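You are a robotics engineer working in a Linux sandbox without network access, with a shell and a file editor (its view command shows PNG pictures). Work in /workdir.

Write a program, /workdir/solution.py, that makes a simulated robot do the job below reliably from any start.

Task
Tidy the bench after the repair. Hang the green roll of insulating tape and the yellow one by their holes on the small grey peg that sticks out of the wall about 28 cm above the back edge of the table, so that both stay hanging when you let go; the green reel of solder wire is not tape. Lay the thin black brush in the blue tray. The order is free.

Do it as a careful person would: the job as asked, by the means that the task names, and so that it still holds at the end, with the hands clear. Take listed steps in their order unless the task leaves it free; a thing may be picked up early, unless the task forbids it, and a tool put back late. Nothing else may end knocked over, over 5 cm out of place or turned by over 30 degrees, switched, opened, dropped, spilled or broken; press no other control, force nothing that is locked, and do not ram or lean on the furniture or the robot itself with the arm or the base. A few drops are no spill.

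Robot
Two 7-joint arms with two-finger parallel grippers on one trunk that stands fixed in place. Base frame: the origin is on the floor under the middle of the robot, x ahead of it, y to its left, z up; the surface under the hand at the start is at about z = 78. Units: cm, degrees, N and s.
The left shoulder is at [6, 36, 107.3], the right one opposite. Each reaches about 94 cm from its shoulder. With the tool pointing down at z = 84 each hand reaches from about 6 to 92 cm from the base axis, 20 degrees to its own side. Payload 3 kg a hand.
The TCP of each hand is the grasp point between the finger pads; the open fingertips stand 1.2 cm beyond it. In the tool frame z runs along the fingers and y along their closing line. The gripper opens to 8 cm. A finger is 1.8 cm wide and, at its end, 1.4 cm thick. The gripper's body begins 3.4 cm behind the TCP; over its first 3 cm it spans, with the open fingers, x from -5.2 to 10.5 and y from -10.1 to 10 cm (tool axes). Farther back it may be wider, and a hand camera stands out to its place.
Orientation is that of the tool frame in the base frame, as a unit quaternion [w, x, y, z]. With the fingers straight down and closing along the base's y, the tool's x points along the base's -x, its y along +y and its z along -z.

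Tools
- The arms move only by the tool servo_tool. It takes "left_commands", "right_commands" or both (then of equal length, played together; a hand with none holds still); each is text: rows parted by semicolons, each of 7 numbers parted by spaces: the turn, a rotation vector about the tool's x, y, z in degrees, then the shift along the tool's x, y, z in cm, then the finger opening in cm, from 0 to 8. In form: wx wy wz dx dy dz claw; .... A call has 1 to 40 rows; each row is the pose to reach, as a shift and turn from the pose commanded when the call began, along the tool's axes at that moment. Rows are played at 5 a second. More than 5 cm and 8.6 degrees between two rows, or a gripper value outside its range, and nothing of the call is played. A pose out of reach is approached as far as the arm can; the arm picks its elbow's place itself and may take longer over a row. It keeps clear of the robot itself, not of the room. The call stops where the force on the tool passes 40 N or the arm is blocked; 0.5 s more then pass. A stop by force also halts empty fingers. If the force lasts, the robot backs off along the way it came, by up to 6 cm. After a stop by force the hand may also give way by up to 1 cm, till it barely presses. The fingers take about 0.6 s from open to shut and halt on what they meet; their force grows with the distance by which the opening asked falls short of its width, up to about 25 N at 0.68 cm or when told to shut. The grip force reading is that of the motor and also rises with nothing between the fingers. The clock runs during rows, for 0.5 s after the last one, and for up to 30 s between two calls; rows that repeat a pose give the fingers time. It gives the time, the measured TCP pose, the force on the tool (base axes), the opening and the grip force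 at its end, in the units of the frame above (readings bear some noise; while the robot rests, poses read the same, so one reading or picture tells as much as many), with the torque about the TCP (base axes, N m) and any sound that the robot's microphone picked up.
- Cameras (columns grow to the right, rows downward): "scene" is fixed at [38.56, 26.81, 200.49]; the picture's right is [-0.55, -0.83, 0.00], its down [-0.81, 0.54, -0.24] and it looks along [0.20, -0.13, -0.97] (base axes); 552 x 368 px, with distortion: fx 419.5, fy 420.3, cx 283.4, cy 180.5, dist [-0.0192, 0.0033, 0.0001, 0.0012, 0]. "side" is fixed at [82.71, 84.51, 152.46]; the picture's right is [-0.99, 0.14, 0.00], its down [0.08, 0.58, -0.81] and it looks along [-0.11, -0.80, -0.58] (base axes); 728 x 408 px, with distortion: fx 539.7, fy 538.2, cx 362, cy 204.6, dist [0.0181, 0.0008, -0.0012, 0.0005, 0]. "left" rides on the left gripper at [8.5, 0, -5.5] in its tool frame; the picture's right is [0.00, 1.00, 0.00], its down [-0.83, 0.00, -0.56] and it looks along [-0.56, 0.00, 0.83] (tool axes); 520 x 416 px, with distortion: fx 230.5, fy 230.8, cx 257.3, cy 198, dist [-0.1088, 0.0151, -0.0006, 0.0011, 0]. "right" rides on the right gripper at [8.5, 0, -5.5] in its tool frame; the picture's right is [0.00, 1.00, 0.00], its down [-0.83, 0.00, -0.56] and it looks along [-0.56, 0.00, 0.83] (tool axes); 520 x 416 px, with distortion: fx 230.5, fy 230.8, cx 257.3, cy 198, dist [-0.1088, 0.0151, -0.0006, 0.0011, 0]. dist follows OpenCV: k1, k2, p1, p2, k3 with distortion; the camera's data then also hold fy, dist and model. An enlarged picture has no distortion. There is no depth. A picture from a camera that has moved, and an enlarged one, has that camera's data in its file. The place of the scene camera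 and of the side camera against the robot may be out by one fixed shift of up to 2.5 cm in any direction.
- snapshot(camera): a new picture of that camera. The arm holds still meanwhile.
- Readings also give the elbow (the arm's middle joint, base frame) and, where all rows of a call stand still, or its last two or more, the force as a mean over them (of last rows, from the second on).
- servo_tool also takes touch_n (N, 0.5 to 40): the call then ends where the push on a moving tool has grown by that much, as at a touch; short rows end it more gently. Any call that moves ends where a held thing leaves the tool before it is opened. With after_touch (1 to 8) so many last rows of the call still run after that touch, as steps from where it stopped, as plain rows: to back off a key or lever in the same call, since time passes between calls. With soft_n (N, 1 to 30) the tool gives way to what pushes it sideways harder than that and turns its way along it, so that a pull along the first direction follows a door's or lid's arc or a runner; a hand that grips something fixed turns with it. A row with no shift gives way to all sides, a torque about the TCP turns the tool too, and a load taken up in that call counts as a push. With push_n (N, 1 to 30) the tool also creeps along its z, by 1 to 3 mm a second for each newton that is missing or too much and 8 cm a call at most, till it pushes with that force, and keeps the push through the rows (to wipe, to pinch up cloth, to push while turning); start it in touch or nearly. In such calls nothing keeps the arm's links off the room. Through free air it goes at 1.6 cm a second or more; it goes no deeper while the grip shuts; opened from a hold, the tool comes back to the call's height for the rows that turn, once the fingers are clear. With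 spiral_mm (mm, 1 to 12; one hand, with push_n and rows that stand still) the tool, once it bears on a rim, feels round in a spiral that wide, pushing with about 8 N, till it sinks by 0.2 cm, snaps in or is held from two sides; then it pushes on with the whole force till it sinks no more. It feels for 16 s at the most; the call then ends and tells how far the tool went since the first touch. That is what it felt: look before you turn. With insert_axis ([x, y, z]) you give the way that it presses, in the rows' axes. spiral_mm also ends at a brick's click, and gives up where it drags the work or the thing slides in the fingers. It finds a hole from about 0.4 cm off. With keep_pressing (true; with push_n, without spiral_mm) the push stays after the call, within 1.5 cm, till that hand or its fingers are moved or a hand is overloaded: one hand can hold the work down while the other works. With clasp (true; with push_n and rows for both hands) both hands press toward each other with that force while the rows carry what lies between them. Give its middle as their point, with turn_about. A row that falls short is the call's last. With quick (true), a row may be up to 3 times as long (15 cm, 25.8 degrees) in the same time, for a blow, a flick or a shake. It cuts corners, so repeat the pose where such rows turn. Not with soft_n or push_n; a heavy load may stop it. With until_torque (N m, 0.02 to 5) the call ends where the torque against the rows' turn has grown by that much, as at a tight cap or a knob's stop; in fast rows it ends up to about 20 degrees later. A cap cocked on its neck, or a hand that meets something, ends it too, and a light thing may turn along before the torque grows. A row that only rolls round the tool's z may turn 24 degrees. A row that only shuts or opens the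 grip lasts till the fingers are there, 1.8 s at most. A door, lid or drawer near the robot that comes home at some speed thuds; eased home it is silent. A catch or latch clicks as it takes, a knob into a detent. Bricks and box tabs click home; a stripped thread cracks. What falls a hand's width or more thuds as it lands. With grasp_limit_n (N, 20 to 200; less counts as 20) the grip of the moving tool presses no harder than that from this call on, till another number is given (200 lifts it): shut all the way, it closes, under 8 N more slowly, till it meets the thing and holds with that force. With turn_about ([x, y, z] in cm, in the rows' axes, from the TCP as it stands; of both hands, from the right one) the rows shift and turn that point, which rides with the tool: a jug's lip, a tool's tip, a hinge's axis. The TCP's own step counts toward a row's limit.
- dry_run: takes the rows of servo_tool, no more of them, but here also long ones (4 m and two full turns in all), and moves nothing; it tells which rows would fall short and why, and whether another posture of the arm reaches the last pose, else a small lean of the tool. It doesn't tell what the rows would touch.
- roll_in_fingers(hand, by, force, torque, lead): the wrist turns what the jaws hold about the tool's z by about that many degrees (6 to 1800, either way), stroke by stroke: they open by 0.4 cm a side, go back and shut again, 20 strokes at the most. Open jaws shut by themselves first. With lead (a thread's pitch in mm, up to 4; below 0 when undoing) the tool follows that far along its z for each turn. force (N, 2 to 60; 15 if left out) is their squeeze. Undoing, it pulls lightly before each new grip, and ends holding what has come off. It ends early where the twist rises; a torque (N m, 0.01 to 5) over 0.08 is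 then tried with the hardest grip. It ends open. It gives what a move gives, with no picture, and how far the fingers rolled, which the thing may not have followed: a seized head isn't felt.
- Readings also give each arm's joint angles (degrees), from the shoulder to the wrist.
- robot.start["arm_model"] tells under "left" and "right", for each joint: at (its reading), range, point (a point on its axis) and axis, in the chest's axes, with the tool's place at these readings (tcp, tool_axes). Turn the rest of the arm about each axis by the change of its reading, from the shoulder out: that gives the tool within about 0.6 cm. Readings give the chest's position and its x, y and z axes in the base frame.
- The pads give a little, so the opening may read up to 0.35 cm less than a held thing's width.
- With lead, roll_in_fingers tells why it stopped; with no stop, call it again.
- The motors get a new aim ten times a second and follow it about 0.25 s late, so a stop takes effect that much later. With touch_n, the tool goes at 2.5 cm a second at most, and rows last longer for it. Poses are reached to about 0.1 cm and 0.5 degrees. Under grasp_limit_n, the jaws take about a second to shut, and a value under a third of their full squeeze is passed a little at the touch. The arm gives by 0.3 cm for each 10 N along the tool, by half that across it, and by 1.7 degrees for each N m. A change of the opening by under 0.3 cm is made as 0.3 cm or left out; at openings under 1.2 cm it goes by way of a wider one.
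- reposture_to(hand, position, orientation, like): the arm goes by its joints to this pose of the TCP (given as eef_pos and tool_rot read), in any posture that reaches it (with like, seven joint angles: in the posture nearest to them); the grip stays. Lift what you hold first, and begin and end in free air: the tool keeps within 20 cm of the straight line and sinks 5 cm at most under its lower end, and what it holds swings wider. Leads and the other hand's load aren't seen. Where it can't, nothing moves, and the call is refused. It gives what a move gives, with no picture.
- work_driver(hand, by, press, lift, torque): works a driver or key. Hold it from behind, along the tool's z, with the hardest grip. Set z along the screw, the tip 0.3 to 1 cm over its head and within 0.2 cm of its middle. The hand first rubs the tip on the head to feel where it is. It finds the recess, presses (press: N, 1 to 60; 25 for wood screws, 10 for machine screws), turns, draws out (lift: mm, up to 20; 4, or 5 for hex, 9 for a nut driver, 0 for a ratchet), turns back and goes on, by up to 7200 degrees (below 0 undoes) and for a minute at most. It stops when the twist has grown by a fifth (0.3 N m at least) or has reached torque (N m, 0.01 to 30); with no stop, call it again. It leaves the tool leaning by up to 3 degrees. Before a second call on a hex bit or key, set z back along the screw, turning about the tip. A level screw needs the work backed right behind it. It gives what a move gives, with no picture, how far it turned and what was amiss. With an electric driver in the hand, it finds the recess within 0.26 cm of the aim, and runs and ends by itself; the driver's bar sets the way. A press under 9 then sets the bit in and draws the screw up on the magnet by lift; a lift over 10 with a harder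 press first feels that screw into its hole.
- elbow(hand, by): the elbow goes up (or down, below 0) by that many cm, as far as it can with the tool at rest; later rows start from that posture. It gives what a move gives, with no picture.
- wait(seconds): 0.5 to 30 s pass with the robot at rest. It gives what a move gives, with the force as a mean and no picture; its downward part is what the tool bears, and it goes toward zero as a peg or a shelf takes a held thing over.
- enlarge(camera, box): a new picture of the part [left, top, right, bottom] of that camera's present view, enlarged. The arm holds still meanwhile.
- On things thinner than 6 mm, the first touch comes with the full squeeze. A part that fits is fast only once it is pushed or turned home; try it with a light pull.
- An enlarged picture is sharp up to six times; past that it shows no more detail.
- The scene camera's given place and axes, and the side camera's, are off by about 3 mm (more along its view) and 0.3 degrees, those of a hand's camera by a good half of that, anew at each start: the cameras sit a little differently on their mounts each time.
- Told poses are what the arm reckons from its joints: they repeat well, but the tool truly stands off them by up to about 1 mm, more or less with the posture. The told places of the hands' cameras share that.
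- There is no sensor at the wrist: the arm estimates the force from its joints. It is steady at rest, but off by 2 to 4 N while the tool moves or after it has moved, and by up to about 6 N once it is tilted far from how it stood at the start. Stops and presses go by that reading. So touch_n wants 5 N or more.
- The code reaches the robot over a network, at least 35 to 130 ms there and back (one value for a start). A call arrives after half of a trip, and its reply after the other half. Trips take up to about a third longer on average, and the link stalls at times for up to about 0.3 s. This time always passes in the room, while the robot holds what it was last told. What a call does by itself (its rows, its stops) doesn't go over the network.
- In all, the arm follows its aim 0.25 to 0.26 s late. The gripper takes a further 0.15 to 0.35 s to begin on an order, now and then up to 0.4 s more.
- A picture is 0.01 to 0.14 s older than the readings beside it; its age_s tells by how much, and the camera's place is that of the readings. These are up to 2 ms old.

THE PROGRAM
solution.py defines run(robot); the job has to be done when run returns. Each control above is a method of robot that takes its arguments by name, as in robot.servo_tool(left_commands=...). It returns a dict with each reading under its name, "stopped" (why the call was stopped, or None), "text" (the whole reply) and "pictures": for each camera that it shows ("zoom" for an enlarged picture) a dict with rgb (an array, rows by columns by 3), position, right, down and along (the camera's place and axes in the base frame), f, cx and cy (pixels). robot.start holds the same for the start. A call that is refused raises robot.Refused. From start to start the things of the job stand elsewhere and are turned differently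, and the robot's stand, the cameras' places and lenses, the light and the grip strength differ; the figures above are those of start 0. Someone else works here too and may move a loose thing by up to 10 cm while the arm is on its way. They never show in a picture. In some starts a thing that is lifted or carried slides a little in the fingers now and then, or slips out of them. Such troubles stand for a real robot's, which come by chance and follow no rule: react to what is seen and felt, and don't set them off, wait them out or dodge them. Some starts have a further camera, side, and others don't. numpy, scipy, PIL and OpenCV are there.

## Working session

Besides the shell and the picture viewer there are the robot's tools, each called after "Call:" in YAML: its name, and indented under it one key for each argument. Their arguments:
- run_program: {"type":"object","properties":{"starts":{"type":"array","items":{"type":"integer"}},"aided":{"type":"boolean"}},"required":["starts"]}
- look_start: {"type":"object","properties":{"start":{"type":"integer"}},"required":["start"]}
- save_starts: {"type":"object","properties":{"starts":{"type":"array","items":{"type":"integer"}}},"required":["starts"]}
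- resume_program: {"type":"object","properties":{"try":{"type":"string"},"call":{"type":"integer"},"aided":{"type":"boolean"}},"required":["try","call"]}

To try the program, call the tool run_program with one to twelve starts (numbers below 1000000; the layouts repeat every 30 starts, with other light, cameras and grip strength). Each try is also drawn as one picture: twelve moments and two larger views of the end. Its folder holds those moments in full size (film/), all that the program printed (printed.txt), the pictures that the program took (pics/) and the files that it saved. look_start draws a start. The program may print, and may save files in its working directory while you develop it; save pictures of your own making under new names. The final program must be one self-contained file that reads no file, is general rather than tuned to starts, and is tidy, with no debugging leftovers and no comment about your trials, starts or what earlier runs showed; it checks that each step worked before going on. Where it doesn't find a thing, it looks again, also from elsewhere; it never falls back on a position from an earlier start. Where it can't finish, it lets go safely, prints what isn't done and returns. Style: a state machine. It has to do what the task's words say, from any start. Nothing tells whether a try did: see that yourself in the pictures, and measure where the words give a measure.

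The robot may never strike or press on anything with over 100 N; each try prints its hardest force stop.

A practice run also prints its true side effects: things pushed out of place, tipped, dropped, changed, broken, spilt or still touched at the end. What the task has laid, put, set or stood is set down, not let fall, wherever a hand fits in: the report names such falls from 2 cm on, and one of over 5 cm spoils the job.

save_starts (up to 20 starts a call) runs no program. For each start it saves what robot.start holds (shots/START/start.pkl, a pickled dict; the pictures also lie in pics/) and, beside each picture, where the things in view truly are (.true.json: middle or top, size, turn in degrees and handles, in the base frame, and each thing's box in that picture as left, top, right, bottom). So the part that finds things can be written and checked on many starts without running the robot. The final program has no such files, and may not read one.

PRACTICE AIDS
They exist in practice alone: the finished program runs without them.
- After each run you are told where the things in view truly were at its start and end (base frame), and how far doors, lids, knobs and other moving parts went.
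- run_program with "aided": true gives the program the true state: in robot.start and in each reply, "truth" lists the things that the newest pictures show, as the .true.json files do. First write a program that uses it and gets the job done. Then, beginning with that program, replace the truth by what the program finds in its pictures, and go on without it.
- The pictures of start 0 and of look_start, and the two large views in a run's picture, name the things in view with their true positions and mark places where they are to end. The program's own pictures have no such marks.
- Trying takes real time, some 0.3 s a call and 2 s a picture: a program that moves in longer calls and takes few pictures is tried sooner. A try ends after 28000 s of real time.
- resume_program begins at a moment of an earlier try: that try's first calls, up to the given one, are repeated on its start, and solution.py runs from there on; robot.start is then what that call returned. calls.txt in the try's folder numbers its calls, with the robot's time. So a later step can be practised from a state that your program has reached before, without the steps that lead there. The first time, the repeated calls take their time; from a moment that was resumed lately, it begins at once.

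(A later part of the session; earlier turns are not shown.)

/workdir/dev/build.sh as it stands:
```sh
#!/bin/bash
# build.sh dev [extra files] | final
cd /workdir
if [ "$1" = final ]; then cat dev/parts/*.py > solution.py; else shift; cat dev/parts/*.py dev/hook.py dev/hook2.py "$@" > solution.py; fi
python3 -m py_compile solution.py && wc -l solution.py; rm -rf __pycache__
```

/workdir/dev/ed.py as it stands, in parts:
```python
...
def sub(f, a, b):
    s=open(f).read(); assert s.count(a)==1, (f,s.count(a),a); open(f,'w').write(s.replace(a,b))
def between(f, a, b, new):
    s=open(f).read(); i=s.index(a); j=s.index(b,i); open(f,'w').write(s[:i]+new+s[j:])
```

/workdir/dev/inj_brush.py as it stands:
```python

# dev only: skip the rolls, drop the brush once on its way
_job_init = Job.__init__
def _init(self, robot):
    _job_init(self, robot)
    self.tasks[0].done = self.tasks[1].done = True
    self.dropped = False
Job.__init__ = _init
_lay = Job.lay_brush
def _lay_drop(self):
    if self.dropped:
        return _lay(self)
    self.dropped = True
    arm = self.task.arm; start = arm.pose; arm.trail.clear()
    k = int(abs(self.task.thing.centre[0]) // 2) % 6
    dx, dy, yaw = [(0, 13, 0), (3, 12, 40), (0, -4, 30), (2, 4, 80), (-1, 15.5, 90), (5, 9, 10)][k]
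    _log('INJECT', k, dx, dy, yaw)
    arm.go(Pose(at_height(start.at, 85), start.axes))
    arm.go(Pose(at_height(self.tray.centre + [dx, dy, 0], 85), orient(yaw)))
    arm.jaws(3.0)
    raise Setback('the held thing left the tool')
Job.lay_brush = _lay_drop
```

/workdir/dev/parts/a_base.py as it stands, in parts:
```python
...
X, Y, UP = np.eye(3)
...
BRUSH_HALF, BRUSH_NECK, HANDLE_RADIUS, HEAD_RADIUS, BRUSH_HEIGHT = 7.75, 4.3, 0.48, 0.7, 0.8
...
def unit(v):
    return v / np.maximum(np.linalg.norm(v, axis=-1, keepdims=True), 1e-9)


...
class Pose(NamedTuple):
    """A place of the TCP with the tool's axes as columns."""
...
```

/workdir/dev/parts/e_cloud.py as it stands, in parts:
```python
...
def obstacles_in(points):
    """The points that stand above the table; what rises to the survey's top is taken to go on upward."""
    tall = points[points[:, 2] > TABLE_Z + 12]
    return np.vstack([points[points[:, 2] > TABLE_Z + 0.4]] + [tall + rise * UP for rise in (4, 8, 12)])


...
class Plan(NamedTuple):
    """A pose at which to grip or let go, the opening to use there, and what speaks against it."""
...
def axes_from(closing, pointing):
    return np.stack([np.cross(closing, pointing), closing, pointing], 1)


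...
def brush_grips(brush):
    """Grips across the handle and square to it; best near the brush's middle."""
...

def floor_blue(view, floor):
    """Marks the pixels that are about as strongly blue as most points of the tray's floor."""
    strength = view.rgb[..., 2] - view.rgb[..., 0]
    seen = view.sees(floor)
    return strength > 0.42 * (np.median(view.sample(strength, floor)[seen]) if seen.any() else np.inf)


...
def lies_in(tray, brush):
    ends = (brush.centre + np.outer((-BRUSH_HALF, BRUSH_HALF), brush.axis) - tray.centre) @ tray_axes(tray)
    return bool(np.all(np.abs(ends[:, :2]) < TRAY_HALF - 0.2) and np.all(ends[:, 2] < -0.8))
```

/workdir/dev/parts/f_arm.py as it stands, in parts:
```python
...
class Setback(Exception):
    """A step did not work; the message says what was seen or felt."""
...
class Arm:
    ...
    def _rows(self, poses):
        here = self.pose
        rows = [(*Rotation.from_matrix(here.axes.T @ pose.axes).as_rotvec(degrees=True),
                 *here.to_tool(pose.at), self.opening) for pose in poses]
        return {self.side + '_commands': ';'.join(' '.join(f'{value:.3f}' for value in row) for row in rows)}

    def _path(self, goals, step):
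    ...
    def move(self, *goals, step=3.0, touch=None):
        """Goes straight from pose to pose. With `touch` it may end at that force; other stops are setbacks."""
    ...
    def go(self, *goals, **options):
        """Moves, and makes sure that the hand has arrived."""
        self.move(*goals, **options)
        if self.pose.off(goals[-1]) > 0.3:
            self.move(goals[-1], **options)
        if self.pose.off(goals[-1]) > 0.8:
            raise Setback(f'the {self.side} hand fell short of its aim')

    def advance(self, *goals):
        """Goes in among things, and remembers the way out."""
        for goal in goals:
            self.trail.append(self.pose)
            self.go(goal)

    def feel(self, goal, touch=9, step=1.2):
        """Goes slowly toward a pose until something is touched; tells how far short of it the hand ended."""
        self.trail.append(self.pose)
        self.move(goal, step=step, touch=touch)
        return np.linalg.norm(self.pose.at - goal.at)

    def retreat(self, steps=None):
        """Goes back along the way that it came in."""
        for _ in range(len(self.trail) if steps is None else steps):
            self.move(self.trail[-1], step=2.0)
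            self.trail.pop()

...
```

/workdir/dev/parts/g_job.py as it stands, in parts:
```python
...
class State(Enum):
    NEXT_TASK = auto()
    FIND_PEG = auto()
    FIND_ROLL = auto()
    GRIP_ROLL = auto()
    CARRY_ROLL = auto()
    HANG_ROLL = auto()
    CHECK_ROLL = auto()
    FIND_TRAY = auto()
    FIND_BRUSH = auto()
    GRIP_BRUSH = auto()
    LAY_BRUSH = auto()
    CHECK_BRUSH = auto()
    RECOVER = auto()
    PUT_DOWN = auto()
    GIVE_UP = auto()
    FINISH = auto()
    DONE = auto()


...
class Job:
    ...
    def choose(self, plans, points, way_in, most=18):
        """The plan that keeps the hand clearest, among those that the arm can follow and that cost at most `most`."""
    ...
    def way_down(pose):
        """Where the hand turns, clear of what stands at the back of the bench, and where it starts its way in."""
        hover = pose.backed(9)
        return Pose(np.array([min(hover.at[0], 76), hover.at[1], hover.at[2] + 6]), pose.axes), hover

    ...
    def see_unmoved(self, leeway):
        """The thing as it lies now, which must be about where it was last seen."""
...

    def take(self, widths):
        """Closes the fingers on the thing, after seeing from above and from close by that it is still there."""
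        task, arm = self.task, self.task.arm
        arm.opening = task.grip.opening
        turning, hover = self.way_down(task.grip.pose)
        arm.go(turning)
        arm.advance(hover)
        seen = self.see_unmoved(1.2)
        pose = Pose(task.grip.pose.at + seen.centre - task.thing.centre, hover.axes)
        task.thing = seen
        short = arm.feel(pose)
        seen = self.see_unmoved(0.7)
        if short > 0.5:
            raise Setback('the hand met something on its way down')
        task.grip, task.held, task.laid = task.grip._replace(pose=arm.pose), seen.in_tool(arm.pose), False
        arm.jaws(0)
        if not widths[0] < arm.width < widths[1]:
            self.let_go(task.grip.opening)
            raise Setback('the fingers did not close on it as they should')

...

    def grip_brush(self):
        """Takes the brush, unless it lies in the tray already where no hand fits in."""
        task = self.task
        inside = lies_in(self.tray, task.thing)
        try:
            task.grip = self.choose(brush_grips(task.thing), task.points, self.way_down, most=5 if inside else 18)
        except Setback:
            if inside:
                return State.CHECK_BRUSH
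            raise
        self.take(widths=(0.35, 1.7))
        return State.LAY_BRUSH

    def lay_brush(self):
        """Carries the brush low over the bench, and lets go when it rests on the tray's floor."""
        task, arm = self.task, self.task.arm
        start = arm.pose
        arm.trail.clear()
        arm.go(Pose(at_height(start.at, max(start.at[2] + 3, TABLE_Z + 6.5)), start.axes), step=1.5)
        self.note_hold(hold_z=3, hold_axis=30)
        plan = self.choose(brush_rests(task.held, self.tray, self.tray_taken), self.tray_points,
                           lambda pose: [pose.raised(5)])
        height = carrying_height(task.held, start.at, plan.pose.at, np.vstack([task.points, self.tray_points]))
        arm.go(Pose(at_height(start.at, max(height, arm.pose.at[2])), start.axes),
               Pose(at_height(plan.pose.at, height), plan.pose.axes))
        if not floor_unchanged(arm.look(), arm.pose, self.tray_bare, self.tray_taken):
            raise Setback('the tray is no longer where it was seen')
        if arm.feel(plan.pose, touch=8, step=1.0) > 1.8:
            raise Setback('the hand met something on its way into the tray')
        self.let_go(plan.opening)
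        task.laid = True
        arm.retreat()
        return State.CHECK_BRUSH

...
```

```bash
cd /workdir; cat dev/parts/f_arm.py; sed -n 1,110p dev/parts/a_base.py
```

```text
# ---------------------------------------------------------------- an arm and its camera

class Setback(Exception):
    """A step did not work; the message says what was seen or felt."""
    COST = 1  # in tries


class NotFound(Setback):
    """A thing was looked for from every lookout, in vain."""
    COST = 7


class Arm:
    CAMERA = np.array([8.5, 0, -5.5])
    MAX_STRETCH = 71.5  # the elbow is straight at 72 cm, and may lock there

    def __init__(self, robot, side):
        self.robot, self.side = robot, side
        self.reading = robot.start
        self.shoulder = np.array([6.0, 36.0 if side == 'left' else -36.0, 107.3])
        self.parked = Pose(self.shoulder * [1, 1.15, 1] + [42, 0, 10], orient())
        self.posture = robot.start[side + '_joint angles']
        self.opening = 8.0
        self.gain = None
        self.trail = []  # the poses that lead back out to free air

    @property
    def pose(self):
        w, x, y, z = self.reading[self.side + '_tool_rot']
        axes = Rotation.from_quat([x, y, z, w]).as_matrix()
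        return Pose(np.array(self.reading[self.side + '_eef_pos'], float), axes)

    @property
    def width(self):
        return self.reading[self.side + '_width']

    def stretch(self, pose):
        """How far from the shoulder the wrist has to be for a pose."""
        hub = pose.backed(20.7).at - self.shoulder
        return np.hypot(hub @ pose.axes[:, 2], np.linalg.norm(np.cross(hub, pose.axes[:, 2])) - 8.8)

    def drawn_in(self, pose, spare=0.0):
        """The pose, moved toward the shoulder as far as it takes to keep the elbow bent."""
        excess = max(self.stretch(pose) + spare - self.MAX_STRETCH, 0)
        return Pose(pose.at - excess * unit(pose.at - self.shoulder), pose.axes)

    def _rows(self, poses):
        here = self.pose
        rows = [(*Rotation.from_matrix(here.axes.T @ pose.axes).as_rotvec(degrees=True),
                 *here.to_tool(pose.at), self.opening) for pose in poses]
        return {self.side + '_commands': ';'.join(' '.join(f'{value:.3f}' for value in row) for row in rows)}

    def _path(self, goals, step):
        poses = [self.pose]
        for goal in goals:
            last = poses[-1]
            swing = Rotation.from_matrix(last.axes.T @ goal.axes).as_rotvec(degrees=True)
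            count = int(max(np.linalg.norm(swing) / 7, np.linalg.norm(goal.at - last.at) / step)) + 1
            poses += [Pose(last.at + part * (goal.at - last.at),
                           last.axes @ Rotation.from_rotvec(part * swing, degrees=True).as_matrix())
                      for part in np.arange(1, count + 1) / count]
        return [self.drawn_in(pose) for pose in poses[1:]]

    def move(self, *goals, step=3.0, touch=None):
        """Goes straight from pose to pose. With `touch` it may end at that force; other stops are setbacks."""
        poses = self._path(goals, step)
        for first in range(0, len(poses), 24):
            guard = {'touch_n': touch} if touch else {}
            self.reading = self.robot.servo_tool(**self._rows(poses[first:first + 24]), **guard)
            stop = self.reading['stopped']
            if stop and touch and 'the force on the tool' in stop:
                return
            if stop:
                raise Setback(stop.split(';')[0])

    def go(self, *goals, **options):
        """Moves, and makes sure that the hand has arrived."""
        self.move(*goals, **options)
        if self.pose.off(goals[-1]) > 0.3:
            self.move(goals[-1], **options)
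        if self.pose.off(goals[-1]) > 0.8:
            raise Setback(f'the {self.side} hand fell short of its aim')

    def advance(self, *goals):
        """Goes in among things, and remembers the way out."""
        for goal in goals:
            self.trail.append(self.pose)
            self.go(goal)

    def feel(self, goal, touch=9, step=1.2):
        """Goes slowly toward a pose until something is touched; tells how far short of it the hand ended."""
        self.trail.append(self.pose)
        self.move(goal, step=step, touch=touch)
        return np.linalg.norm(self.pose.at - goal.at)

    def retreat(self, steps=None):
        """Goes back along the way that it came in."""
        for _ in range(len(self.trail) if steps is None else steps):
            self.move(self.trail[-1], step=2.0)
            self.trail.pop()

    def jaws(self, opening):
        self.opening = opening
        self.reading = self.robot.servo_tool(**self._rows([self.pose]))

    def reaches(self, *goals):
        """Whether the arm can follow these poses one after another."""
        if max(map(self.stretch, goals)) > self.MAX_STRETCH:
            return False
        try:
            return 'short' not in self.robot.dry_run(**self._rows(goals))['text']
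        except self.robot.Refused:
            return False

    def park(self):
        self.opening = 8.0
        self.move(self.parked)
        twisted = np.abs(np.subtract(self.reading[self.side + '_joint angles'], self.posture)[[2, 4]]).max() > 70
        if twisted or self.pose.off(self.parked) > 2:
            x, y, z, w = Rotation.from_matrix(self.parked.axes).as_quat().tolist()
            self.reading = self.robot.reposture_to(hand=self.side, position=self.parked.at.tolist(),
                                                   orientation=[w, x, y, z], like=self.posture)

    def strain(self, pose):
        """A cost for turning the wrist far or folding the arm tight; infinite past the arm's range."""
        out, facing = pose.at - self.shoulder, np.cross(pose.axes[:, 1], UP)
        wrist = (np.degrees(np.arctan2(facing[1], facing[0]) - np.arctan2(out[1], out[0])) + 180) % 360 - 180
        if not -100 < wrist < 110 or self.stretch(pose) > self.MAX_STRETCH:
            return np.inf
        return 0.003 * abs(wrist) + 0.15 * max(30 - np.linalg.norm(out[:2]), 0)

    def look(self):
        picture = self.robot.snapshot(camera=self.side)['pictures'][self.side]
        if self.gain is None:
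            self.gain = white_gain(picture)
        return View(picture, self.side, self.gain, self.pose, self.width)

    def vantage(self, place, back=7.0, aside=0.0):
        """A pose high over the bench from which a place is in the free part of the picture."""
        eye = np.array([np.clip(place[0] - back, 20, 68), place[1] + aside, TABLE_Z + 32])
        axes = orient(0, np.clip(np.degrees(np.arctan2(place[0] - eye[0], 31)) - 23, -25, 25))
        return self.drawn_in(Pose(eye - axes @ self.CAMERA, axes), spare=3)

    def look_from(self, pose):
        self.opening = 8.0
        self.move(self.drawn_in(pose, spare=0.7))
        return self.look()

    def look_round(self, place, back=7.0):
        """Five views of a place from spots close together. The first is from the middle, where the hand ends."""
        middle = self.vantage(place, back)
        shifts = -4 * X, -5 * Y, 3.5 * X, 5 * Y, 0
        return [self.look_from(Pose(middle.at + shift, middle.axes)) for shift in shifts][::-1]

    def look_aslant(self, place, apart):
        """Views of a place from spots further apart, each given while the hand is still there."""
        for back, aside in (7, apart), (7 + apart, 0), (7, -apart):
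            yield self.look_from(self.vantage(place, back, aside))
"""Hang both rolls of insulating tape on the wall peg and lay the brush in the blue tray.

The left hand hangs the rolls and the right hand lays the brush. Things are found by fitting their
shapes to camera pictures, and are looked at again before every grip and every release.
Units are cm, degrees and N. Places are in the base frame unless said otherwise.
"""
import itertools
from dataclasses import dataclass
from enum import Enum, auto
from typing import NamedTuple

import cv2
import numpy as np
from scipy import ndimage
from scipy.spatial import cKDTree
from scipy.spatial.transform import Rotation

X, Y, UP = np.eye(3)
TABLE_Z = 78.0
PEG_Z = TABLE_Z + 28.0

ROLL_RADIUS, ROLL_HALF, CORE_RADIUS, HOLE_RADIUS = 3.1, 0.9, 2.07, 1.7
BRUSH_HALF, BRUSH_NECK, HANDLE_RADIUS, HEAD_RADIUS, BRUSH_HEIGHT = 7.75, 4.3, 0.48, 0.7, 0.8
TRAY_HALF, TRAY_RIM, TRAY_FLOOR = np.array([10.0, 13.0]), 3.5, 0.3
FLANGE_RADIUS, ROD_RADIUS = 1.4, 0.3
PEG_BEND, PEG_TIP = (6.55, 0.4), (7.77, 1.4)  # out from the flange, and up
PEG_SAG = 1.2  # how far the middle of a hanging roll is below that of the flange


# ---------------------------------------------------------------- geometry

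def unit(v):
    return v / np.maximum(np.linalg.norm(v, axis=-1, keepdims=True), 1e-9)


def angle(a, b):
    return np.degrees(np.arccos(np.clip(unit(a) @ unit(b), -1, 1)))


def turn(axis, degrees):
    return Rotation.from_rotvec(unit(axis) * degrees, degrees=True).as_matrix()


def heading(degrees):
    return turn(UP, degrees) @ X


def orient(yaw=0, pitch=0, roll=0):
    """Tool axes as columns: fingers down, rolled, pitched forward, then yawed."""
    return turn(UP, yaw) @ turn(Y, -pitch) @ np.diag([-1.0, 1, -1]) @ turn(UP, roll)


def ring(axis, count):
    """Unit vectors all round an axis."""
    first = unit(np.cross(axis, np.eye(3)[np.argmin(np.abs(axis))]))
    t = np.linspace(0, 2 * np.pi, count, endpoint=False)[:, None]
    return np.cos(t) * first + np.sin(t) * np.cross(axis, first)


def square(half, step):
    """The offsets (x, y, 0) of a square grid; rows run along x and columns along y."""
    ticks = step * np.arange(-round(half / step), round(half / step) + 1)
    return np.stack(np.meshgrid(ticks, ticks, [0.0], indexing='ij'), -1)[:, :, 0]


def at_height(place, z):
    return np.array([place[0], place[1], z], float)


def rod_sides(a, b, radius, eye, count):
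    """Points along both edges of a round rod from a to b, as the eye sees it."""
    line = np.linspace(a, b, count)
    aside = radius * unit(np.cross(b - a, eye - line))
    return np.vstack([line + aside, line - aside])


class Pose(NamedTuple):
    """A place of the TCP with the tool's axes as columns."""
    at: np.ndarray
    axes: np.ndarray

    def to_tool(self, points):
        return (points - self.at) @ self.axes

    def to_base(self, points):
        return self.at + np.asarray(points) @ self.axes.T

    def backed(self, distance):
        return Pose(self.at - distance * self.axes[:, 2], self.axes)

    def raised(self, distance):
        return Pose(self.at + distance * UP, self.axes)

    def off(self, other):
        """How far apart two poses are, with ten degrees counted as a centimetre."""
        swing = np.degrees(np.arccos(np.clip((np.trace(self.axes.T @ other.axes) - 1) / 2, -1, 1)))
        return max(np.linalg.norm(self.at - other.at), swing / 10)


class Thing(NamedTuple):
    """A roll, the brush, the peg's flange or the tray, with how well the pictures bear it out."""
    centre: np.ndarray
    axis: np.ndarray
    score: float = 0.0

    def in_tool(self, pose):
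        return Thing(pose.to_tool(self.centre), self.axis @ pose.axes, self.score)

    def in_base(self, pose):
        return Thing(pose.to_base(self.centre), pose.axes @ self.axis, self.score)
```

```bash
cd /workdir; sed -n '/INJECT/,$p' runs/015_start10/log.txt | cut -c1-170 | head -14; echo ...; sed -n '/INJECT/,$p' runs/015_start10/log.txt | grep -E "found|plan|see |SETBACK|stopped|truth.*anti" | cut -c1-160 | tail -n +91 | head -40; cat dev/hook.py dev/hook2.py | head -120
```

```text
INJECT 0 0 13 0
  #85 servo r 111.7 [37.16, -10.2, 85.02] w 0.88 [8, 4, 30, 156, -4, 22, 84] F [-0.7, 0.1, -0.1] 
      truth anti[36.8, -9.8, 84.3]/-41/0
  #86 servo r 113.8 [31.85, -24.08, 84.96] w 0.88 [-20, -21, 61, 174, 48, 24, -7] F [0.3, 0.2, 0.5] 
      truth anti[31.4, -24.1, 84.3]/0/0 part[32.0, -37.0, 80.0]/0/0
  #87 servo r 115.0 [31.78, -24.01, 84.98] w 2.98 [-20, -21, 61, 174, 48, 25, -7] F [0.0, -1.7, 0.8] 
      truth anti[31.2, -22.7, 78.6]/-1/90
!! SETBACK LAY_BRUSH the held thing left the tool
STATE recover the brush
  #88 servo r 116.2 [31.78, -24.01, 84.98] w 0.0 [-20, -21, 61, 174, 48, 25, -7] F [0.1, -1.6, 0.9] 
  #89 servo r 117.4 [31.78, -24.02, 84.98] w 2.0 [-20, -21, 61, 174, 48, 25, -7] F [-0.1, -1.6, 0.8] 
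  #90 servo r 118.8 [31.8, -24.01, 94.02] w 2.0 [-12, -47, 47, 172, 42, 53, -4] F [0.0, -1.4, -1.1] 
STATE next_task the brush
STATE find_tray the brush
...
   found [ 31.27 -22.44  78.8 ] [ 1.   -0.05 -0.  ] 0.68
   plan [ 33.57 -22.56  79.8 ] yaw -3 z [-0.  0. -1.] 3.6 cost 14.78
   see [ 31.28 -22.4   78.81] [ 1.   -0.04  0.  ] 0.79 tool [2.39 0.05 9.98]
   see [ 31.16 -22.42  78.81] [ 1.   -0.07  0.  ] 0.37 tool [2.36 0.   0.98]
      truth anti[31.2, -22.3, 78.6]/-3/90 part[31.4, -36.0, 78.3]/-3/None part[31.4, -36.0, 80.0]/-3/0
      truth anti[31.2, -22.2, 83.3]/-3/90 part[31.4, -36.0, 83.0]/-3/None part[31.4, -36.0, 84.6]/-3/0
   see [ 31.94 -21.89  83.53] [ 1.   -0.06  0.06] 0.57 tool [1.6  0.58 0.95]
   plan [ 36.4  -36.15  79.65] yaw -90 z [ 0.  0. -1.] 1.9 cost 0.48
      truth anti[35.8, -34.8, 84.8]/-51/91 part[25.3, -43.6, 84.8]/-51/None part[25.3, -43.6, 86.5]/-51/1
      truth anti[35.7, -34.9, 84.6]/-51/92 part[25.2, -43.7, 84.7]/-51/None part[25.2, -43.7, 86.4]/-51/2
!! SETBACK LAY_BRUSH the tray is no longer where it was seen
      truth anti[32.2, -21.9, 93.6]/-7/89 part[32.0, -35.7, 92.7]/-7/None part[32.3, -35.7, 94.4]/-7/11
      truth anti[31.6, -22.3, 93.8]/-3/90 part[32.4, -36.1, 93.1]/-3/None part[32.7, -36.1, 94.7]/-3/10
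      truth anti[31.3, -22.3, 84.8]/-2/90 part[32.3, -36.1, 84.2]/-2/None part[32.6, -36.1, 85.8]/-2/11
  #858 servo r 976.2 [33.56, -22.6, 80.08] w 1.62 [-50, -58, 103, 163, 93, 55, -27] F [-1.9, -0.5, 1.2] stopped in row 6 (right hand): the force on the tool cha
      truth anti[31.6, -22.3, 78.8]/-3/90 part[32.6, -36.1, 78.3]/-3/None part[32.6, -36.1, 80.0]/-3/0
      truth anti[31.6, -22.3, 78.6]/-3/90
   found [ 31.61 -22.06  78.8 ] [ 1.   -0.07  0.  ] 0.75
   plan [ 33.9  -22.22  79.4 ] yaw -4 z [ 0. -0. -1.] 3.6 cost 15.5
   see [ 31.55 -22.03  78.81] [ 1.   -0.08  0.  ] 0.9 tool [ 2.39 -0.1   9.55]
  #903 servo r 1028.7 [33.96, -22.2, 79.65] w 3.6 [-54, -52, 104, 162, 90, 50, -26] F [-1.9, -0.4, 0.5] stopped in row 8 (right hand): the force on the tool pas
   see [ 31.91 -22.06  78.77] [ 1.   -0.09 -0.  ] 0.48 tool [ 2.05 -0.02  0.88]
      truth anti[31.6, -21.9, 78.6]/-4/90 part[32.4, -35.7, 78.3]/-4/None part[32.4, -35.7, 80.0]/-4/0
      truth anti[31.6, -21.8, 83.4]/-4/90 part[32.3, -35.6, 83.0]/-4/None part[32.3, -35.6, 84.7]/-4/0
   see [ 32.59 -21.5   83.63] [ 1.   -0.08  0.03] 0.6 tool [1.38 0.57 0.84]
      truth anti[31.6, -21.8, 83.4]/-4/89 part[32.3, -35.6, 84.7]/-4/1
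   plan [ 33.65 -37.36  79.65] yaw 27 z [ 0.  0. -1.] 1.9 cost 0.49
      truth anti[31.5, -38.3, 84.4]/27/90 part[39.3, -49.7, 84.1]/27/None part[39.3, -49.7, 85.8]/27/0
!! SETBACK LAY_BRUSH the tray is no longer where it was seen
      truth anti[31.6, -21.8, 93.6]/-4/90 part[32.2, -35.6, 93.2]/-4/None part[32.2, -35.6, 94.9]/-4/0
      truth anti[31.7, -22.0, 84.6]/-4/90 part[32.4, -35.8, 84.3]/-4/None part[32.4, -35.8, 86.0]/-4/0
      truth anti[31.6, -21.9, 78.6]/-4/90 part[32.4, -35.7, 78.3]/-4/None part[32.4, -35.7, 80.0]/-4/0


# ---- development hook (not part of the final program) ----
import pickle as _pickle
_inner_run = run
_META = []
_TAG = ['']


def _log(*a):
    with open('log.txt', 'a') as f:
        f.write(' '.join(str(x) for x in a) + '\n')


class _Proxy:
    def __init__(self, robot):
        self._r = robot; self.start = robot.start; self.Refused = robot.Refused; self._seen = None; self._last = robot.start; self._n = 0
        self._truth(robot.start)

    def _truth(self, r):
        cur = [(t['name'][:4], t.get('centre', t.get('top')), t['yaw'], t.get('tilt')) for t in r.get('truth') or [] if t['name'] in ('insulating tape', 'anti-static brush', 'parts tray')]
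        if cur and cur != self._seen:
            _log('      truth', ' '.join(f'{n}{c}/{y:.0f}/{t}' for n, c, y, t in cur if not self._seen or (n, c, y, t) not in self._seen)); self._seen = cur

    def __getattr__(self, name):
        def call(**kw):
            self._n += 1
            try:
                r = getattr(self._r, name)(**kw)
            except self.Refused as e:
                _log(f'  #{self._n}', name, 'REFUSED', e); raise
            if 'left_eef_pos' in r:
                self._last = r
            if name in ('snapshot', 'enlarge'):
                L = self._last
                _META.append(dict(n=self._n, name=name, camera=kw['camera'], tag=_TAG[0], truth=r.get('truth'), **{k: L[k] for k in L if k.endswith(('eef_pos', 'tool_rot', '_width'))}))
                _pickle.dump(_META, open('meta.pkl', 'wb'))
            elif name == 'dry_run':
                if 'every row' not in r['text']: _log(f'  #{self._n} dry', r['text'][:200])
            else:
                for h in ('left', 'right'):
                    if h + '_commands' in kw or kw.get('hand') == h:
                        extra = [l for l in r['text'].split('\n') if not l.startswith(('left', 'right', 'chest', 't:', 'stopped'))]
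                        _log(f'  #{self._n}', name[:5], h[0], r['t'], r[h + '_eef_pos'], 'w', r[h + '_width'], [round(a) for a in r[h + '_joint angles']], 'F', r[h + '_force'], (r['stopped'] or '')[:110], *extra)
            self._truth(r)
            return r
        return call


def run(robot):
    _inner_run(_Proxy(robot))

_job_run = Job.run
def _wrap(name):
    f = getattr(Job, name)
    def g(self, *a, **k):
        if name.upper() in State.__members__:
            _TAG[0] = name; _log('STATE', name, self.task.name if self.task else '')
        r = f(self, *a, **k)
        if name == 'see': _log('   see', np.round(r.centre, 2), np.round(r.axis, 2), round(r.score, 2), 'tool', np.round(self.task.arm.pose.to_tool(r.centre), 2))
        if name == 'choose': _log('   plan', np.round(r.pose.at, 2), 'yaw', round(np.degrees(np.arctan2(-r.pose.axes[0, 1], r.pose.axes[1, 1]))), 'z', np.round(r.pose.axes[:, 2], 2), r.opening, 'cost', round(r.cost, 2))
        if name == 'after_setback': _log('!! SETBACK', a[0].name, a[1])
        if name in ('find_roll', 'find_brush') and self.task.thing: _log('   found', np.round(self.task.thing.centre, 2), np.round(self.task.thing.axis, 2), round(self.task.thing.score, 2))
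        if name == 'find_peg': _log('   peg', np.round(self.peg.centre, 2), np.round(self.peg.axis, 3), round(self.peg.score, 2))
        if name == 'find_tray': _log('   tray', np.round(self.tray.centre, 2), np.round(self.tray.axis, 3), round(self.tray.score, 2))
        if name == 'finish': _log('RESULT', [(t.done, t.tries) for t in self.tasks])
        return r
    setattr(Job, name, g)
for _n in [s.name.lower() for s in State if s.name != 'DONE'] + ['see', 'choose', 'after_setback']: _wrap(_n)
```

```bash
cd /workdir; for r in runs/011_* runs/012_* runs/013_* runs/014_* runs/015_*; do echo -n "$(basename $r): "; awk '/^STATE/{s=$2} /plan/{printf "%s:%s ", substr(s,1,6), $NF}' $r/log.txt | cut -c1-200; echo; done; grep -n "def finger_boxes" -A22 dev/parts/a_base.py; grep -n "BODY_BOXES" -B1 -A4 dev/parts/a_base.py | head -30
```

```text
011_start10: grip_r:0.01 grip_r:0.18 grip_b:0.26 lay_br:0.46 

011_start11: grip_r:0.34 grip_r:0.46 grip_b:0.24 lay_br:0.68 

011_start13: grip_r:-0.05 grip_r:-0.04 grip_b:0.22 lay_br:0.78 

011_start14: grip_r:-0.03 grip_r:0.28 grip_b:0.07 lay_br:0.33 

011_start19: grip_r:-0.01 grip_r:0.2 grip_b:0.47 lay_br:0.7 grip_b:0.4 lay_br:1.17 

011_start3: grip_r:0.16 grip_r:0.48 grip_b:0.14 lay_br:0.55 

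011_start6: grip_r:-0.04 grip_r:0.13 grip_r:0.42 grip_b:0.43 lay_br:0.36 

011_start9: grip_r:0.17 grip_r:0.91 grip_r:0.28 grip_b:0.35 lay_br:0.57 

012_start16: grip_r:-0.0 grip_r:0.97 grip_r:1.43 grip_b:0.09 lay_br:0.37 

012_start17: grip_r:-0.05 grip_r:0.32 grip_b:0.23 grip_b:0.29 lay_br:0.4 

012_start18: grip_r:-0.04 grip_r:0.1 grip_b:0.21 lay_br:0.46 

012_start30: grip_r:0.02 grip_r:0.19 grip_r:0.1 grip_b:0.41 lay_br:0.32 

012_start31: grip_r:-0.04 grip_r:0.37 grip_b:0.28 lay_br:0.69 

012_start32: grip_r:-0.04 grip_r:0.13 grip_b:0.44 grip_b:0.17 lay_br:0.48 

012_start35: grip_r:-0.03 grip_r:0.19 grip_r:0.53 grip_b:0.13 lay_br:0.4 

012_start37: grip_r:-0.05 grip_r:0.26 grip_r:0.62 grip_b:0.24 lay_br:0.94 

012_start38: grip_r:-0.01 grip_r:0.45 grip_b:0.24 lay_br:0.68 

012_start42: grip_r:0.04 grip_r:0.35 grip_b:0.39 lay_br:0.63 

013_start10: grip_b:0.26 grip_b:0.26 grip_b:1.86 lay_br:0.41 

013_start16: grip_b:0.14 grip_b:1.14 grip_b:4.07 grip_b:5.04 grip_b:7.63 grip_b:11.19 grip_b:10.13 grip_b:11.69 grip_b:16.79 grip_b:15.39 grip_b:17.89 

013_start37: grip_b:0.33 grip_b:3.59 grip_b:1.21 grip_b:4.41 grip_b:6.74 grip_b:9.74 lay_br:0.55 

013_start38: grip_b:0.29 grip_b:5.42 lay_br:0.46 

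013_start42: grip_b:0.26 grip_b:9.62 grip_b:15.66 grip_b:1.86 

013_start9: grip_b:0.24 grip_b:0.16 lay_br:0.37 

014_start10: grip_b:0.26 grip_b:3.37 grip_b:3.31 grip_b:2.8 grip_b:4.85 lay_br:1.27 

014_start16: grip_b:0.51 grip_b:1.47 grip_b:3.1 grip_b:6.73 grip_b:7.76 grip_b:11.11 grip_b:12.31 grip_b:13.57 grip_b:15.47 grip_b:16.41 

014_start37: grip_b:0.2 grip_b:6.48 lay_br:2.67 grip_b:5.61 lay_br:0.92 

014_start42: grip_b:0.28 

015_start10: grip_b:0.26 grip_b:0.46 grip_b:11.75 grip_b:11.86 grip_b:13.3 grip_b:17.09 grip_b:15.68 grip_b:13.44 grip_b:15.71 grip_b:17.88 grip_b:16.78 grip_b:17.11 grip_b:15.4 grip_b:15.37 grip_b:15.41 grip_b:16

015_start16: grip_b:0.06 grip_b:0.03 lay_br:1.88 

015_start37: grip_b:0.24 grip_b:2.03 lay_br:0.75 

117:def finger_boxes(opening):
118-    """The fingers as boxes (low corner, high corner) in the tool frame."""
119-    inner = opening / 2
120-    boxes = [((-0.95, inner, -1.0), (0.95, inner + 1.45, 1.2)),
121-             ((-1.1, inner + 0.4, -3.4), (1.1, inner + 2.7, -1.0))]
122-    mirrored = [((lo[0], -hi[1], lo[2]), (hi[0], -lo[1], hi[2])) for lo, hi in boxes]
123-    return np.array(boxes + mirrored)
124-
125-
126-BODY_BOXES = np.array([((-2.4, -10.2, -5.0), (2.4, 10.2, -3.7)),     # palm
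127-                       ((-3.3, -10.4, -11.0), (3.3, 10.4, -5.0)),
128-                       ((-5.3, -3.0, -11.0), (10.6, 3.0, -3.4)),     # camera and its bracket
129-                       ((-6.0, -6.0, -25.0), (6.0, 6.0, -11.0))])    # wrist
130-
131-
132-# ---------------------------------------------------------------- pictures
133-
134-class View:
135-    """A picture with its camera model. `clear` marks the pixels that the camera's own hand leaves free."""
136-
137-    def __init__(self, picture, camera, gain=1.0, hand=None, opening=8.0):
138-        self.source = camera, gain, hand, opening
139-        self.rgb = cv2.GaussianBlur(picture['rgb'].astype(np.float32), (0, 0), 0.6) * np.float32(gain)
125-
126:BODY_BOXES = np.array([((-2.4, -10.2, -5.0), (2.4, 10.2, -3.7)),     # palm
127-                       ((-3.3, -10.4, -11.0), (3.3, 10.4, -5.0)),
128-                       ((-5.3, -3.0, -11.0), (10.6, 3.0, -3.4)),     # camera and its bracket
129-                       ((-6.0, -6.0, -25.0), (6.0, 6.0, -11.0))])    # wrist
130-
--
153-        hit = np.zeros(u.shape, bool)
154:        for box in [*finger_boxes(opening), BODY_BOXES[0]]:
155-            enter, leave = np.sort((box - eye)[:, None, None] / (rays + 1e-9), axis=0)
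156-            hit |= (enter.max(-1) < leave.min(-1)) & (leave.min(-1) > 0)
157-        hit = ndimage.binary_dilation(hit, iterations=2)
158-        self.clear = cv2.resize(np.float32(~hit), tuple(self.size), interpolation=cv2.INTER_NEAREST)
```

```bash
cd /workdir; cat dev/ed.py; sed -n 110,290p dev/parts/a_base.py
```

```text
P='/workdir/dev/parts/'
A,B,C,D,E,F,G=(P+n+'.py' for n in ('a_base','b_roll','c_peg','d_brush','e_cloud','f_arm','g_job'))
def sub(f, a, b):
    s=open(f).read(); assert s.count(a)==1, (f,s.count(a),a); open(f,'w').write(s.replace(a,b))
def between(f, a, b, new):
    s=open(f).read(); i=s.index(a); j=s.index(b,i); open(f,'w').write(s[:i]+new+s[j:])
        return Thing(pose.to_base(self.centre), pose.axes @ self.axis, self.score)


def best_of(things):
    return max(things, key=lambda thing: thing.score, default=Thing(np.zeros(3), UP))


def finger_boxes(opening):
    """The fingers as boxes (low corner, high corner) in the tool frame."""
    inner = opening / 2
    boxes = [((-0.95, inner, -1.0), (0.95, inner + 1.45, 1.2)),
             ((-1.1, inner + 0.4, -3.4), (1.1, inner + 2.7, -1.0))]
    mirrored = [((lo[0], -hi[1], lo[2]), (hi[0], -lo[1], hi[2])) for lo, hi in boxes]
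    return np.array(boxes + mirrored)


BODY_BOXES = np.array([((-2.4, -10.2, -5.0), (2.4, 10.2, -3.7)),     # palm
                       ((-3.3, -10.4, -11.0), (3.3, 10.4, -5.0)),
                       ((-5.3, -3.0, -11.0), (10.6, 3.0, -3.4)),     # camera and its bracket
                       ((-6.0, -6.0, -25.0), (6.0, 6.0, -11.0))])    # wrist


# ---------------------------------------------------------------- pictures

class View:
    """A picture with its camera model. `clear` marks the pixels that the camera's own hand leaves free."""

    def __init__(self, picture, camera, gain=1.0, hand=None, opening=8.0):
        self.source = camera, gain, hand, opening
        self.rgb = cv2.GaussianBlur(picture['rgb'].astype(np.float32), (0, 0), 0.6) * np.float32(gain)
        self.eye = np.array(picture['position'], float)
        self.axes = np.array([picture['right'], picture['down'], picture['along']], float)
        self.focal = np.array([picture['f'], picture.get('fy', picture['f'])], float)
        self.middle = np.array([picture['cx'], picture['cy']], float)
        self.lens = np.array(picture.get('dist', np.zeros(5)), float)
        self.size = np.array(self.rgb.shape[1::-1])
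        self.clear = np.ones(self.rgb.shape[:2], np.float32)
        if hand is not None:
            self._hide_hand(hand, opening)

    def _hide_hand(self, hand, opening):
        u, v = np.meshgrid(np.arange(0, self.size[0], 2.0), np.arange(0, self.size[1], 2.0))
        rays, eye = self.rays(np.stack([u, v], -1)) @ hand.axes, hand.to_tool(self.eye)
        hit = np.zeros(u.shape, bool)
        for box in [*finger_boxes(opening), BODY_BOXES[0]]:
            enter, leave = np.sort((box - eye)[:, None, None] / (rays + 1e-9), axis=0)
            hit |= (enter.max(-1) < leave.min(-1)) & (leave.min(-1) > 0)
        hit = ndimage.binary_dilation(hit, iterations=2)
        self.clear = cv2.resize(np.float32(~hit), tuple(self.size), interpolation=cv2.INTER_NEAREST)

    def project(self, points):
        """Pixels of points; far outside the picture for points that the camera can't see."""
        local = (points - self.eye) @ self.axes.T
        x, y = np.moveaxis(local[..., :2] / np.maximum(local[..., 2:], 1e-3), -1, 0)
        r2 = np.minimum(x * x + y * y, 4.0)
        k1, k2, p1, p2, k3 = self.lens
        radial = 1 + r2 * (k1 + r2 * (k2 + r2 * k3))
        bent = np.stack([x * radial + 2 * p1 * x * y + p2 * (r2 + 2 * x * x),
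                         y * radial + 2 * p2 * x * y + p1 * (r2 + 2 * y * y)], -1)
        return np.where((r2 < 4.0)[..., None], bent * self.focal + self.middle, -1e4)

    def rays(self, pixels):
        pixels = np.asarray(pixels, float)
        matrix = np.array([[self.focal[0], 0, self.middle[0]], [0, self.focal[1], self.middle[1]], [0, 0, 1]])
        flat = cv2.undistortPoints(pixels.reshape(-1, 1, 2), matrix, self.lens).reshape(pixels.shape)
        return unit(np.concatenate([flat, np.ones_like(flat[..., :1])], -1) @ self.axes)

    def on_level(self, pixel, z):
        ray = self.rays(pixel)
        return self.eye + ray * (z - self.eye[2]) / min(ray[2], -1e-3)

    def pixel_size(self, point):
        return max((point - self.eye) @ self.axes[2], 1.0) / self.focal[0]

    def sample(self, image, points):
        """Values of an image of this view at the points; zero outside it."""
        pixels = self.project(points).astype(np.float32)
        values = cv2.remap(image, pixels.reshape(-1, pixels.shape[-2], 2), None, cv2.INTER_LINEAR)
        return values.reshape(pixels.shape[:-1] + image.shape[2:])

    def blueness(self):
        red, _, blue = np.moveaxis(self.rgb, -1, 0)
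        return (blue - red) / (blue + red + 10)

    def sees(self, points):
        return self.sample(self.clear, points) > 0.99

    def share(self, mask, points):
        """The share of the visible points that fall on a mask."""
        seen = self.sees(points)
        return float(self.sample(np.float32(mask), points)[seen].mean()) if seen.any() else 0.0


def enlarged(robot, view, point, radius):
    """An enlarged picture of what lies round a point, from a camera that has not moved since the view."""
    half = max(radius / view.pixel_size(point), 35)
    middle = np.clip(view.project(point), 20, view.size - 20)
    box = np.concatenate([np.maximum(middle - half, 0), np.minimum(middle + half, view.size)])
    reply = robot.enlarge(camera=view.source[0], box=[int(edge) for edge in box])
    return View(reply['pictures']['zoom'], *view.source)


def white_gain(picture):
    """Channel gains that turn the palm, at the foot of a hand camera's picture, neutral."""
    height, width = picture['rgb'].shape[:2]
    palm = np.median(picture['rgb'][height - 20:height - 4, width // 8:-width // 8].reshape(-1, 3), axis=0) + 1
    return np.clip(palm.mean() / palm, 0.85, 1.18)


def signed_distance(mask):
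    """Pixels to the edge of a mask, below zero inside it."""
    outside, inside = (cv2.distanceTransform(np.uint8(m), cv2.DIST_L2, cv2.DIST_MASK_PRECISE) for m in (~mask, mask))
    return cv2.GaussianBlur(np.clip(np.where(mask, 0.5 - inside, outside - 0.5), -300, 300), (0, 0), 0.8)


def fit_outline(outline, start, fields, hold_z=0.0, hold_axis=0.0, reach=1.0):
    """Moves a thing until its outline lies on the edges in all views.

    `fields` pairs each view with its distance to the edges. `hold_z` and `hold_axis` keep the
    height and the tilt near their first values, and `reach` is how far off the start may be.
    """
    centre, axis = start.centre.copy(), start.axis.copy()
    probes = np.vstack([np.zeros(3), 0.03 * np.eye(3)])[:, None]
    for tolerance in np.geomspace(reach, 0.12, 16):
        normal, pull = np.diag([0.3, 0.3, 0.3, 2, 2, 2]), np.zeros(6)
        for view, field in fields:
            points = outline(centre, axis, view.eye)
            points = points[view.sees(points)]
            if len(points) < 8:
                continue
            values = view.sample(field, points + probes) * view.pixel_size(centre)
            slope = np.clip((values[1:] - values[0]).T / 0.03, -1.5, 1.5)
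            rows = np.hstack([slope, np.cross(points - centre, slope)])
            weighted = rows.T / (1 + (values[0] / tolerance) ** 2) ** 2
            normal, pull = normal + weighted @ rows, pull - weighted @ values[0]
        tilt = np.hstack([np.zeros(3), np.cross(axis, UP)])
        normal[2, 2] += hold_z
        pull[2] += hold_z * (start.centre[2] - centre[2])
        if abs(start.axis[2]) > 0.99:
            normal[3:5, 3:5] += hold_axis * np.eye(2)
            pull[3:] += hold_axis * np.cross(axis, start.axis)
        else:
            normal += hold_axis * np.outer(tilt, tilt)
            pull += hold_axis * tilt * (start.axis[2] - axis[2])
        step = np.linalg.solve(normal, pull)
        centre, axis = centre + step[:3], Rotation.from_rotvec(step[3:]).apply(axis)
    return Thing(centre, axis)


def outline_match(points, view, field, slack=0.15):
    """The share of the visible outline points that lie on an edge."""
    points = points[view.sees(points)]
    if len(points) < 8:
        return 0.0
    return float(np.mean(np.abs(view.sample(field, points)) < 0.8 + slack / view.pixel_size(points.mean(0))))


class Finder:
    """Fits a kind of thing to its colour in some views. Subclasses give `masks`, `outline` and `rate`."""

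    def __init__(self, views):
        self.views = views
        self.field_sets = [[(view, signed_distance(mask)) for view, mask in zip(views, masks)]
                           for masks in zip(*map(self.masks, views))]

    def fit(self, guess, **options):
        """The best fit from a guess; the first kind of mask is trusted most."""
        fits = []
        for rank, fields in enumerate(self.field_sets):
            thing = fit_outline(self.outline, guess, fields, **options)
            marks, weights = np.transpose([self.rate(thing, view, field) for view, field in fields])
            score = marks @ weights / max(weights.sum(), 1e-6)
            fits.append(thing._replace(score=score * (0.94 if rank else 1.0)))
            if score > 0.9:
                break
        return best_of(fits)

    def along_sight(self, place, z):
        """Where a thing that the first view shows at `place` would be if it were at height z."""
        eye = self.views[0].eye
        return eye + (place - eye) * (z - eye[2]) / (place[2] - eye[2])
```

```bash
cd /workdir; cp -r dev/parts dev/parts_v2; cat > /tmp/e.py <<'EOF'
exec(open('/workdir/dev/ed.py').read())
between(F, '    def move(self, *goals', '    def go(self', '''    def move(self, *goals, step=3.0, **forces):
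        """Goes straight from pose to pose. With touch_n it may end at that force; other stops are setbacks."""
        poses = self._path(goals, step)
        for first in range(0, len(poses), 24):
            self.reading = self.robot.servo_tool(**self._rows(poses[first:first + 24]), **forces)
            stop = self.reading['stopped']
            if stop and 'touch_n' in forces and 'the force on the tool' in stop:
                return
            if stop:
                raise Setback(stop.split(';')[0])

''')
sub(F, 'self.move(goal, step=step, touch=touch)', 'self.move(goal, step=step, touch_n=touch)')
sub(E, '''def floor_blue(view''', '''def open_side(brush, points):
    """The level direction across the brush in which less stands beside it."""
    level = unit(np.cross(UP, brush.axis))
    offsets = obstacles_in(points) - brush.centre
    beside = offsets[np.abs(offsets @ brush.axis) < BRUSH_HALF] @ level
    return -level if np.sign(beside[np.abs(beside) < 5]).sum() > 0 else level


def brush_touches(brush, side):
    """Poses that have the shut fingers just over the handle, with their narrow way across it."""
    for way, along in itertools.product((1, -1), (0.5, 2.3, -1.5, -3.5)):
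        at = brush.centre + along * brush.axis + 0.3 * side + (HANDLE_RADIUS + 1.3) * UP
        yield Plan(Pose(at, axes_from(way * np.cross(side, UP), -UP)), 0.0, 0.25 * abs(along - 0.5))


def floor_blue(view''')
sub(G, '''    GRIP_BRUSH = auto()
''', '''    GRIP_BRUSH = auto()
    FREE_BRUSH = auto()
''')
between(G, '    def take(self, widths):', '        task.grip, task.held, task.laid =', '''    def come_down(self, plan):
        """Brings the hand to a plan's pose, after seeing from above that the thing is still there."""
        task, arm = self.task, self.task.arm
        arm.opening = plan.opening
        turning, hover = self.way_down(plan.pose)
        arm.go(turning)
        arm.advance(hover)
        seen = self.see_unmoved(1.2)
        pose = Pose(plan.pose.at + seen.centre - task.thing.centre, hover.axes)
        task.thing = seen
        if arm.feel(pose) > 0.5:
            raise Setback('the hand met something on its way down')

    def take(self, widths):
        """Closes the fingers on the thing, after seeing from close by that it is between them."""
        task, arm = self.task, self.task.arm
        self.come_down(task.grip)
        seen = self.see_unmoved(0.7)
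''')
between(G, '    def grip_brush(self):', '    def lay_brush(self):', '''    def grip_brush(self):
        """Takes the brush. Where no hand fits in, it is drawn out first, or left if it lies in the tray already."""
        task = self.task
        try:
            task.grip = self.choose(brush_grips(task.thing), task.points, self.way_down, most=6)
        except Setback:
            return State.CHECK_BRUSH if lies_in(self.tray, task.thing) else State.FREE_BRUSH
        self.take(widths=(0.35, 1.5))
        return State.LAY_BRUSH

    def free_brush(self):
        """Draws the brush away from what crowds it, under a light press of the shut fingers."""
        task, arm = self.task, self.task.arm
        side = open_side(task.thing, task.points)
        self.come_down(self.choose(brush_touches(task.thing, side), task.points, self.way_down, most=6))
        arm.move(arm.pose, *[Pose(arm.pose.at + 3.5 * side, arm.pose.axes)], step=0.25, push_n=6)
        arm.retreat()
        task.tries += 1
        return State.NEXT_TASK

''')
EOF
python3 /tmp/e.py; grep -n "def come_down" -A28 dev/parts/g_job.py; dev/build.sh dev dev/inj_brush.py
```

```text
156:    def come_down(self, plan):
157-        """Brings the hand to a plan's pose, after seeing from above that the thing is still there."""
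158-        task, arm = self.task, self.task.arm
159-        arm.opening = plan.opening
160-        turning, hover = self.way_down(plan.pose)
161-        arm.go(turning)
162-        arm.advance(hover)
163-        seen = self.see_unmoved(1.2)
164-        pose = Pose(plan.pose.at + seen.centre - task.thing.centre, hover.axes)
165-        task.thing = seen
166-        if arm.feel(pose) > 0.5:
167-            raise Setback('the hand met something on its way down')
168-
169-    def take(self, widths):
170-        """Closes the fingers on the thing, after seeing from close by that it is between them."""
171-        task, arm = self.task, self.task.arm
172-        self.come_down(task.grip)
173-        seen = self.see_unmoved(0.7)
174-        task.grip, task.held, task.laid = task.grip._replace(pose=arm.pose), seen.in_tool(arm.pose), False
175-        arm.jaws(0)
176-        if not widths[0] < arm.width < widths[1]:
177-            self.let_go(task.grip.opening)
178-            raise Setback('the fingers did not close on it as they should')
179-
180-    def note_hold(self, **options):
181-        """Sees how the thing sits in the fingers; tells whether the picture showed it well."""
182-        task, pose = self.task, self.task.arm.pose
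183-        seen = self.see(task.held.in_base(pose), **options)
184-        if seen.score > 0.45:
1526 solution.py
```

```bash
cd /workdir; cat > /tmp/e.py <<'EOF'
exec(open('/workdir/dev/ed.py').read())
sub(G, "arm.move(arm.pose, *[Pose(arm.pose.at + 3.5 * side, arm.pose.axes)], step=0.25, push_n=6)", "arm.move(arm.pose, Pose(arm.pose.at + 3.5 * side, arm.pose.axes), step=0.25, push_n=6)")
EOF
python3 /tmp/e.py; dev/build.sh dev dev/inj_brush.py
```

```text
1526 solution.py
```

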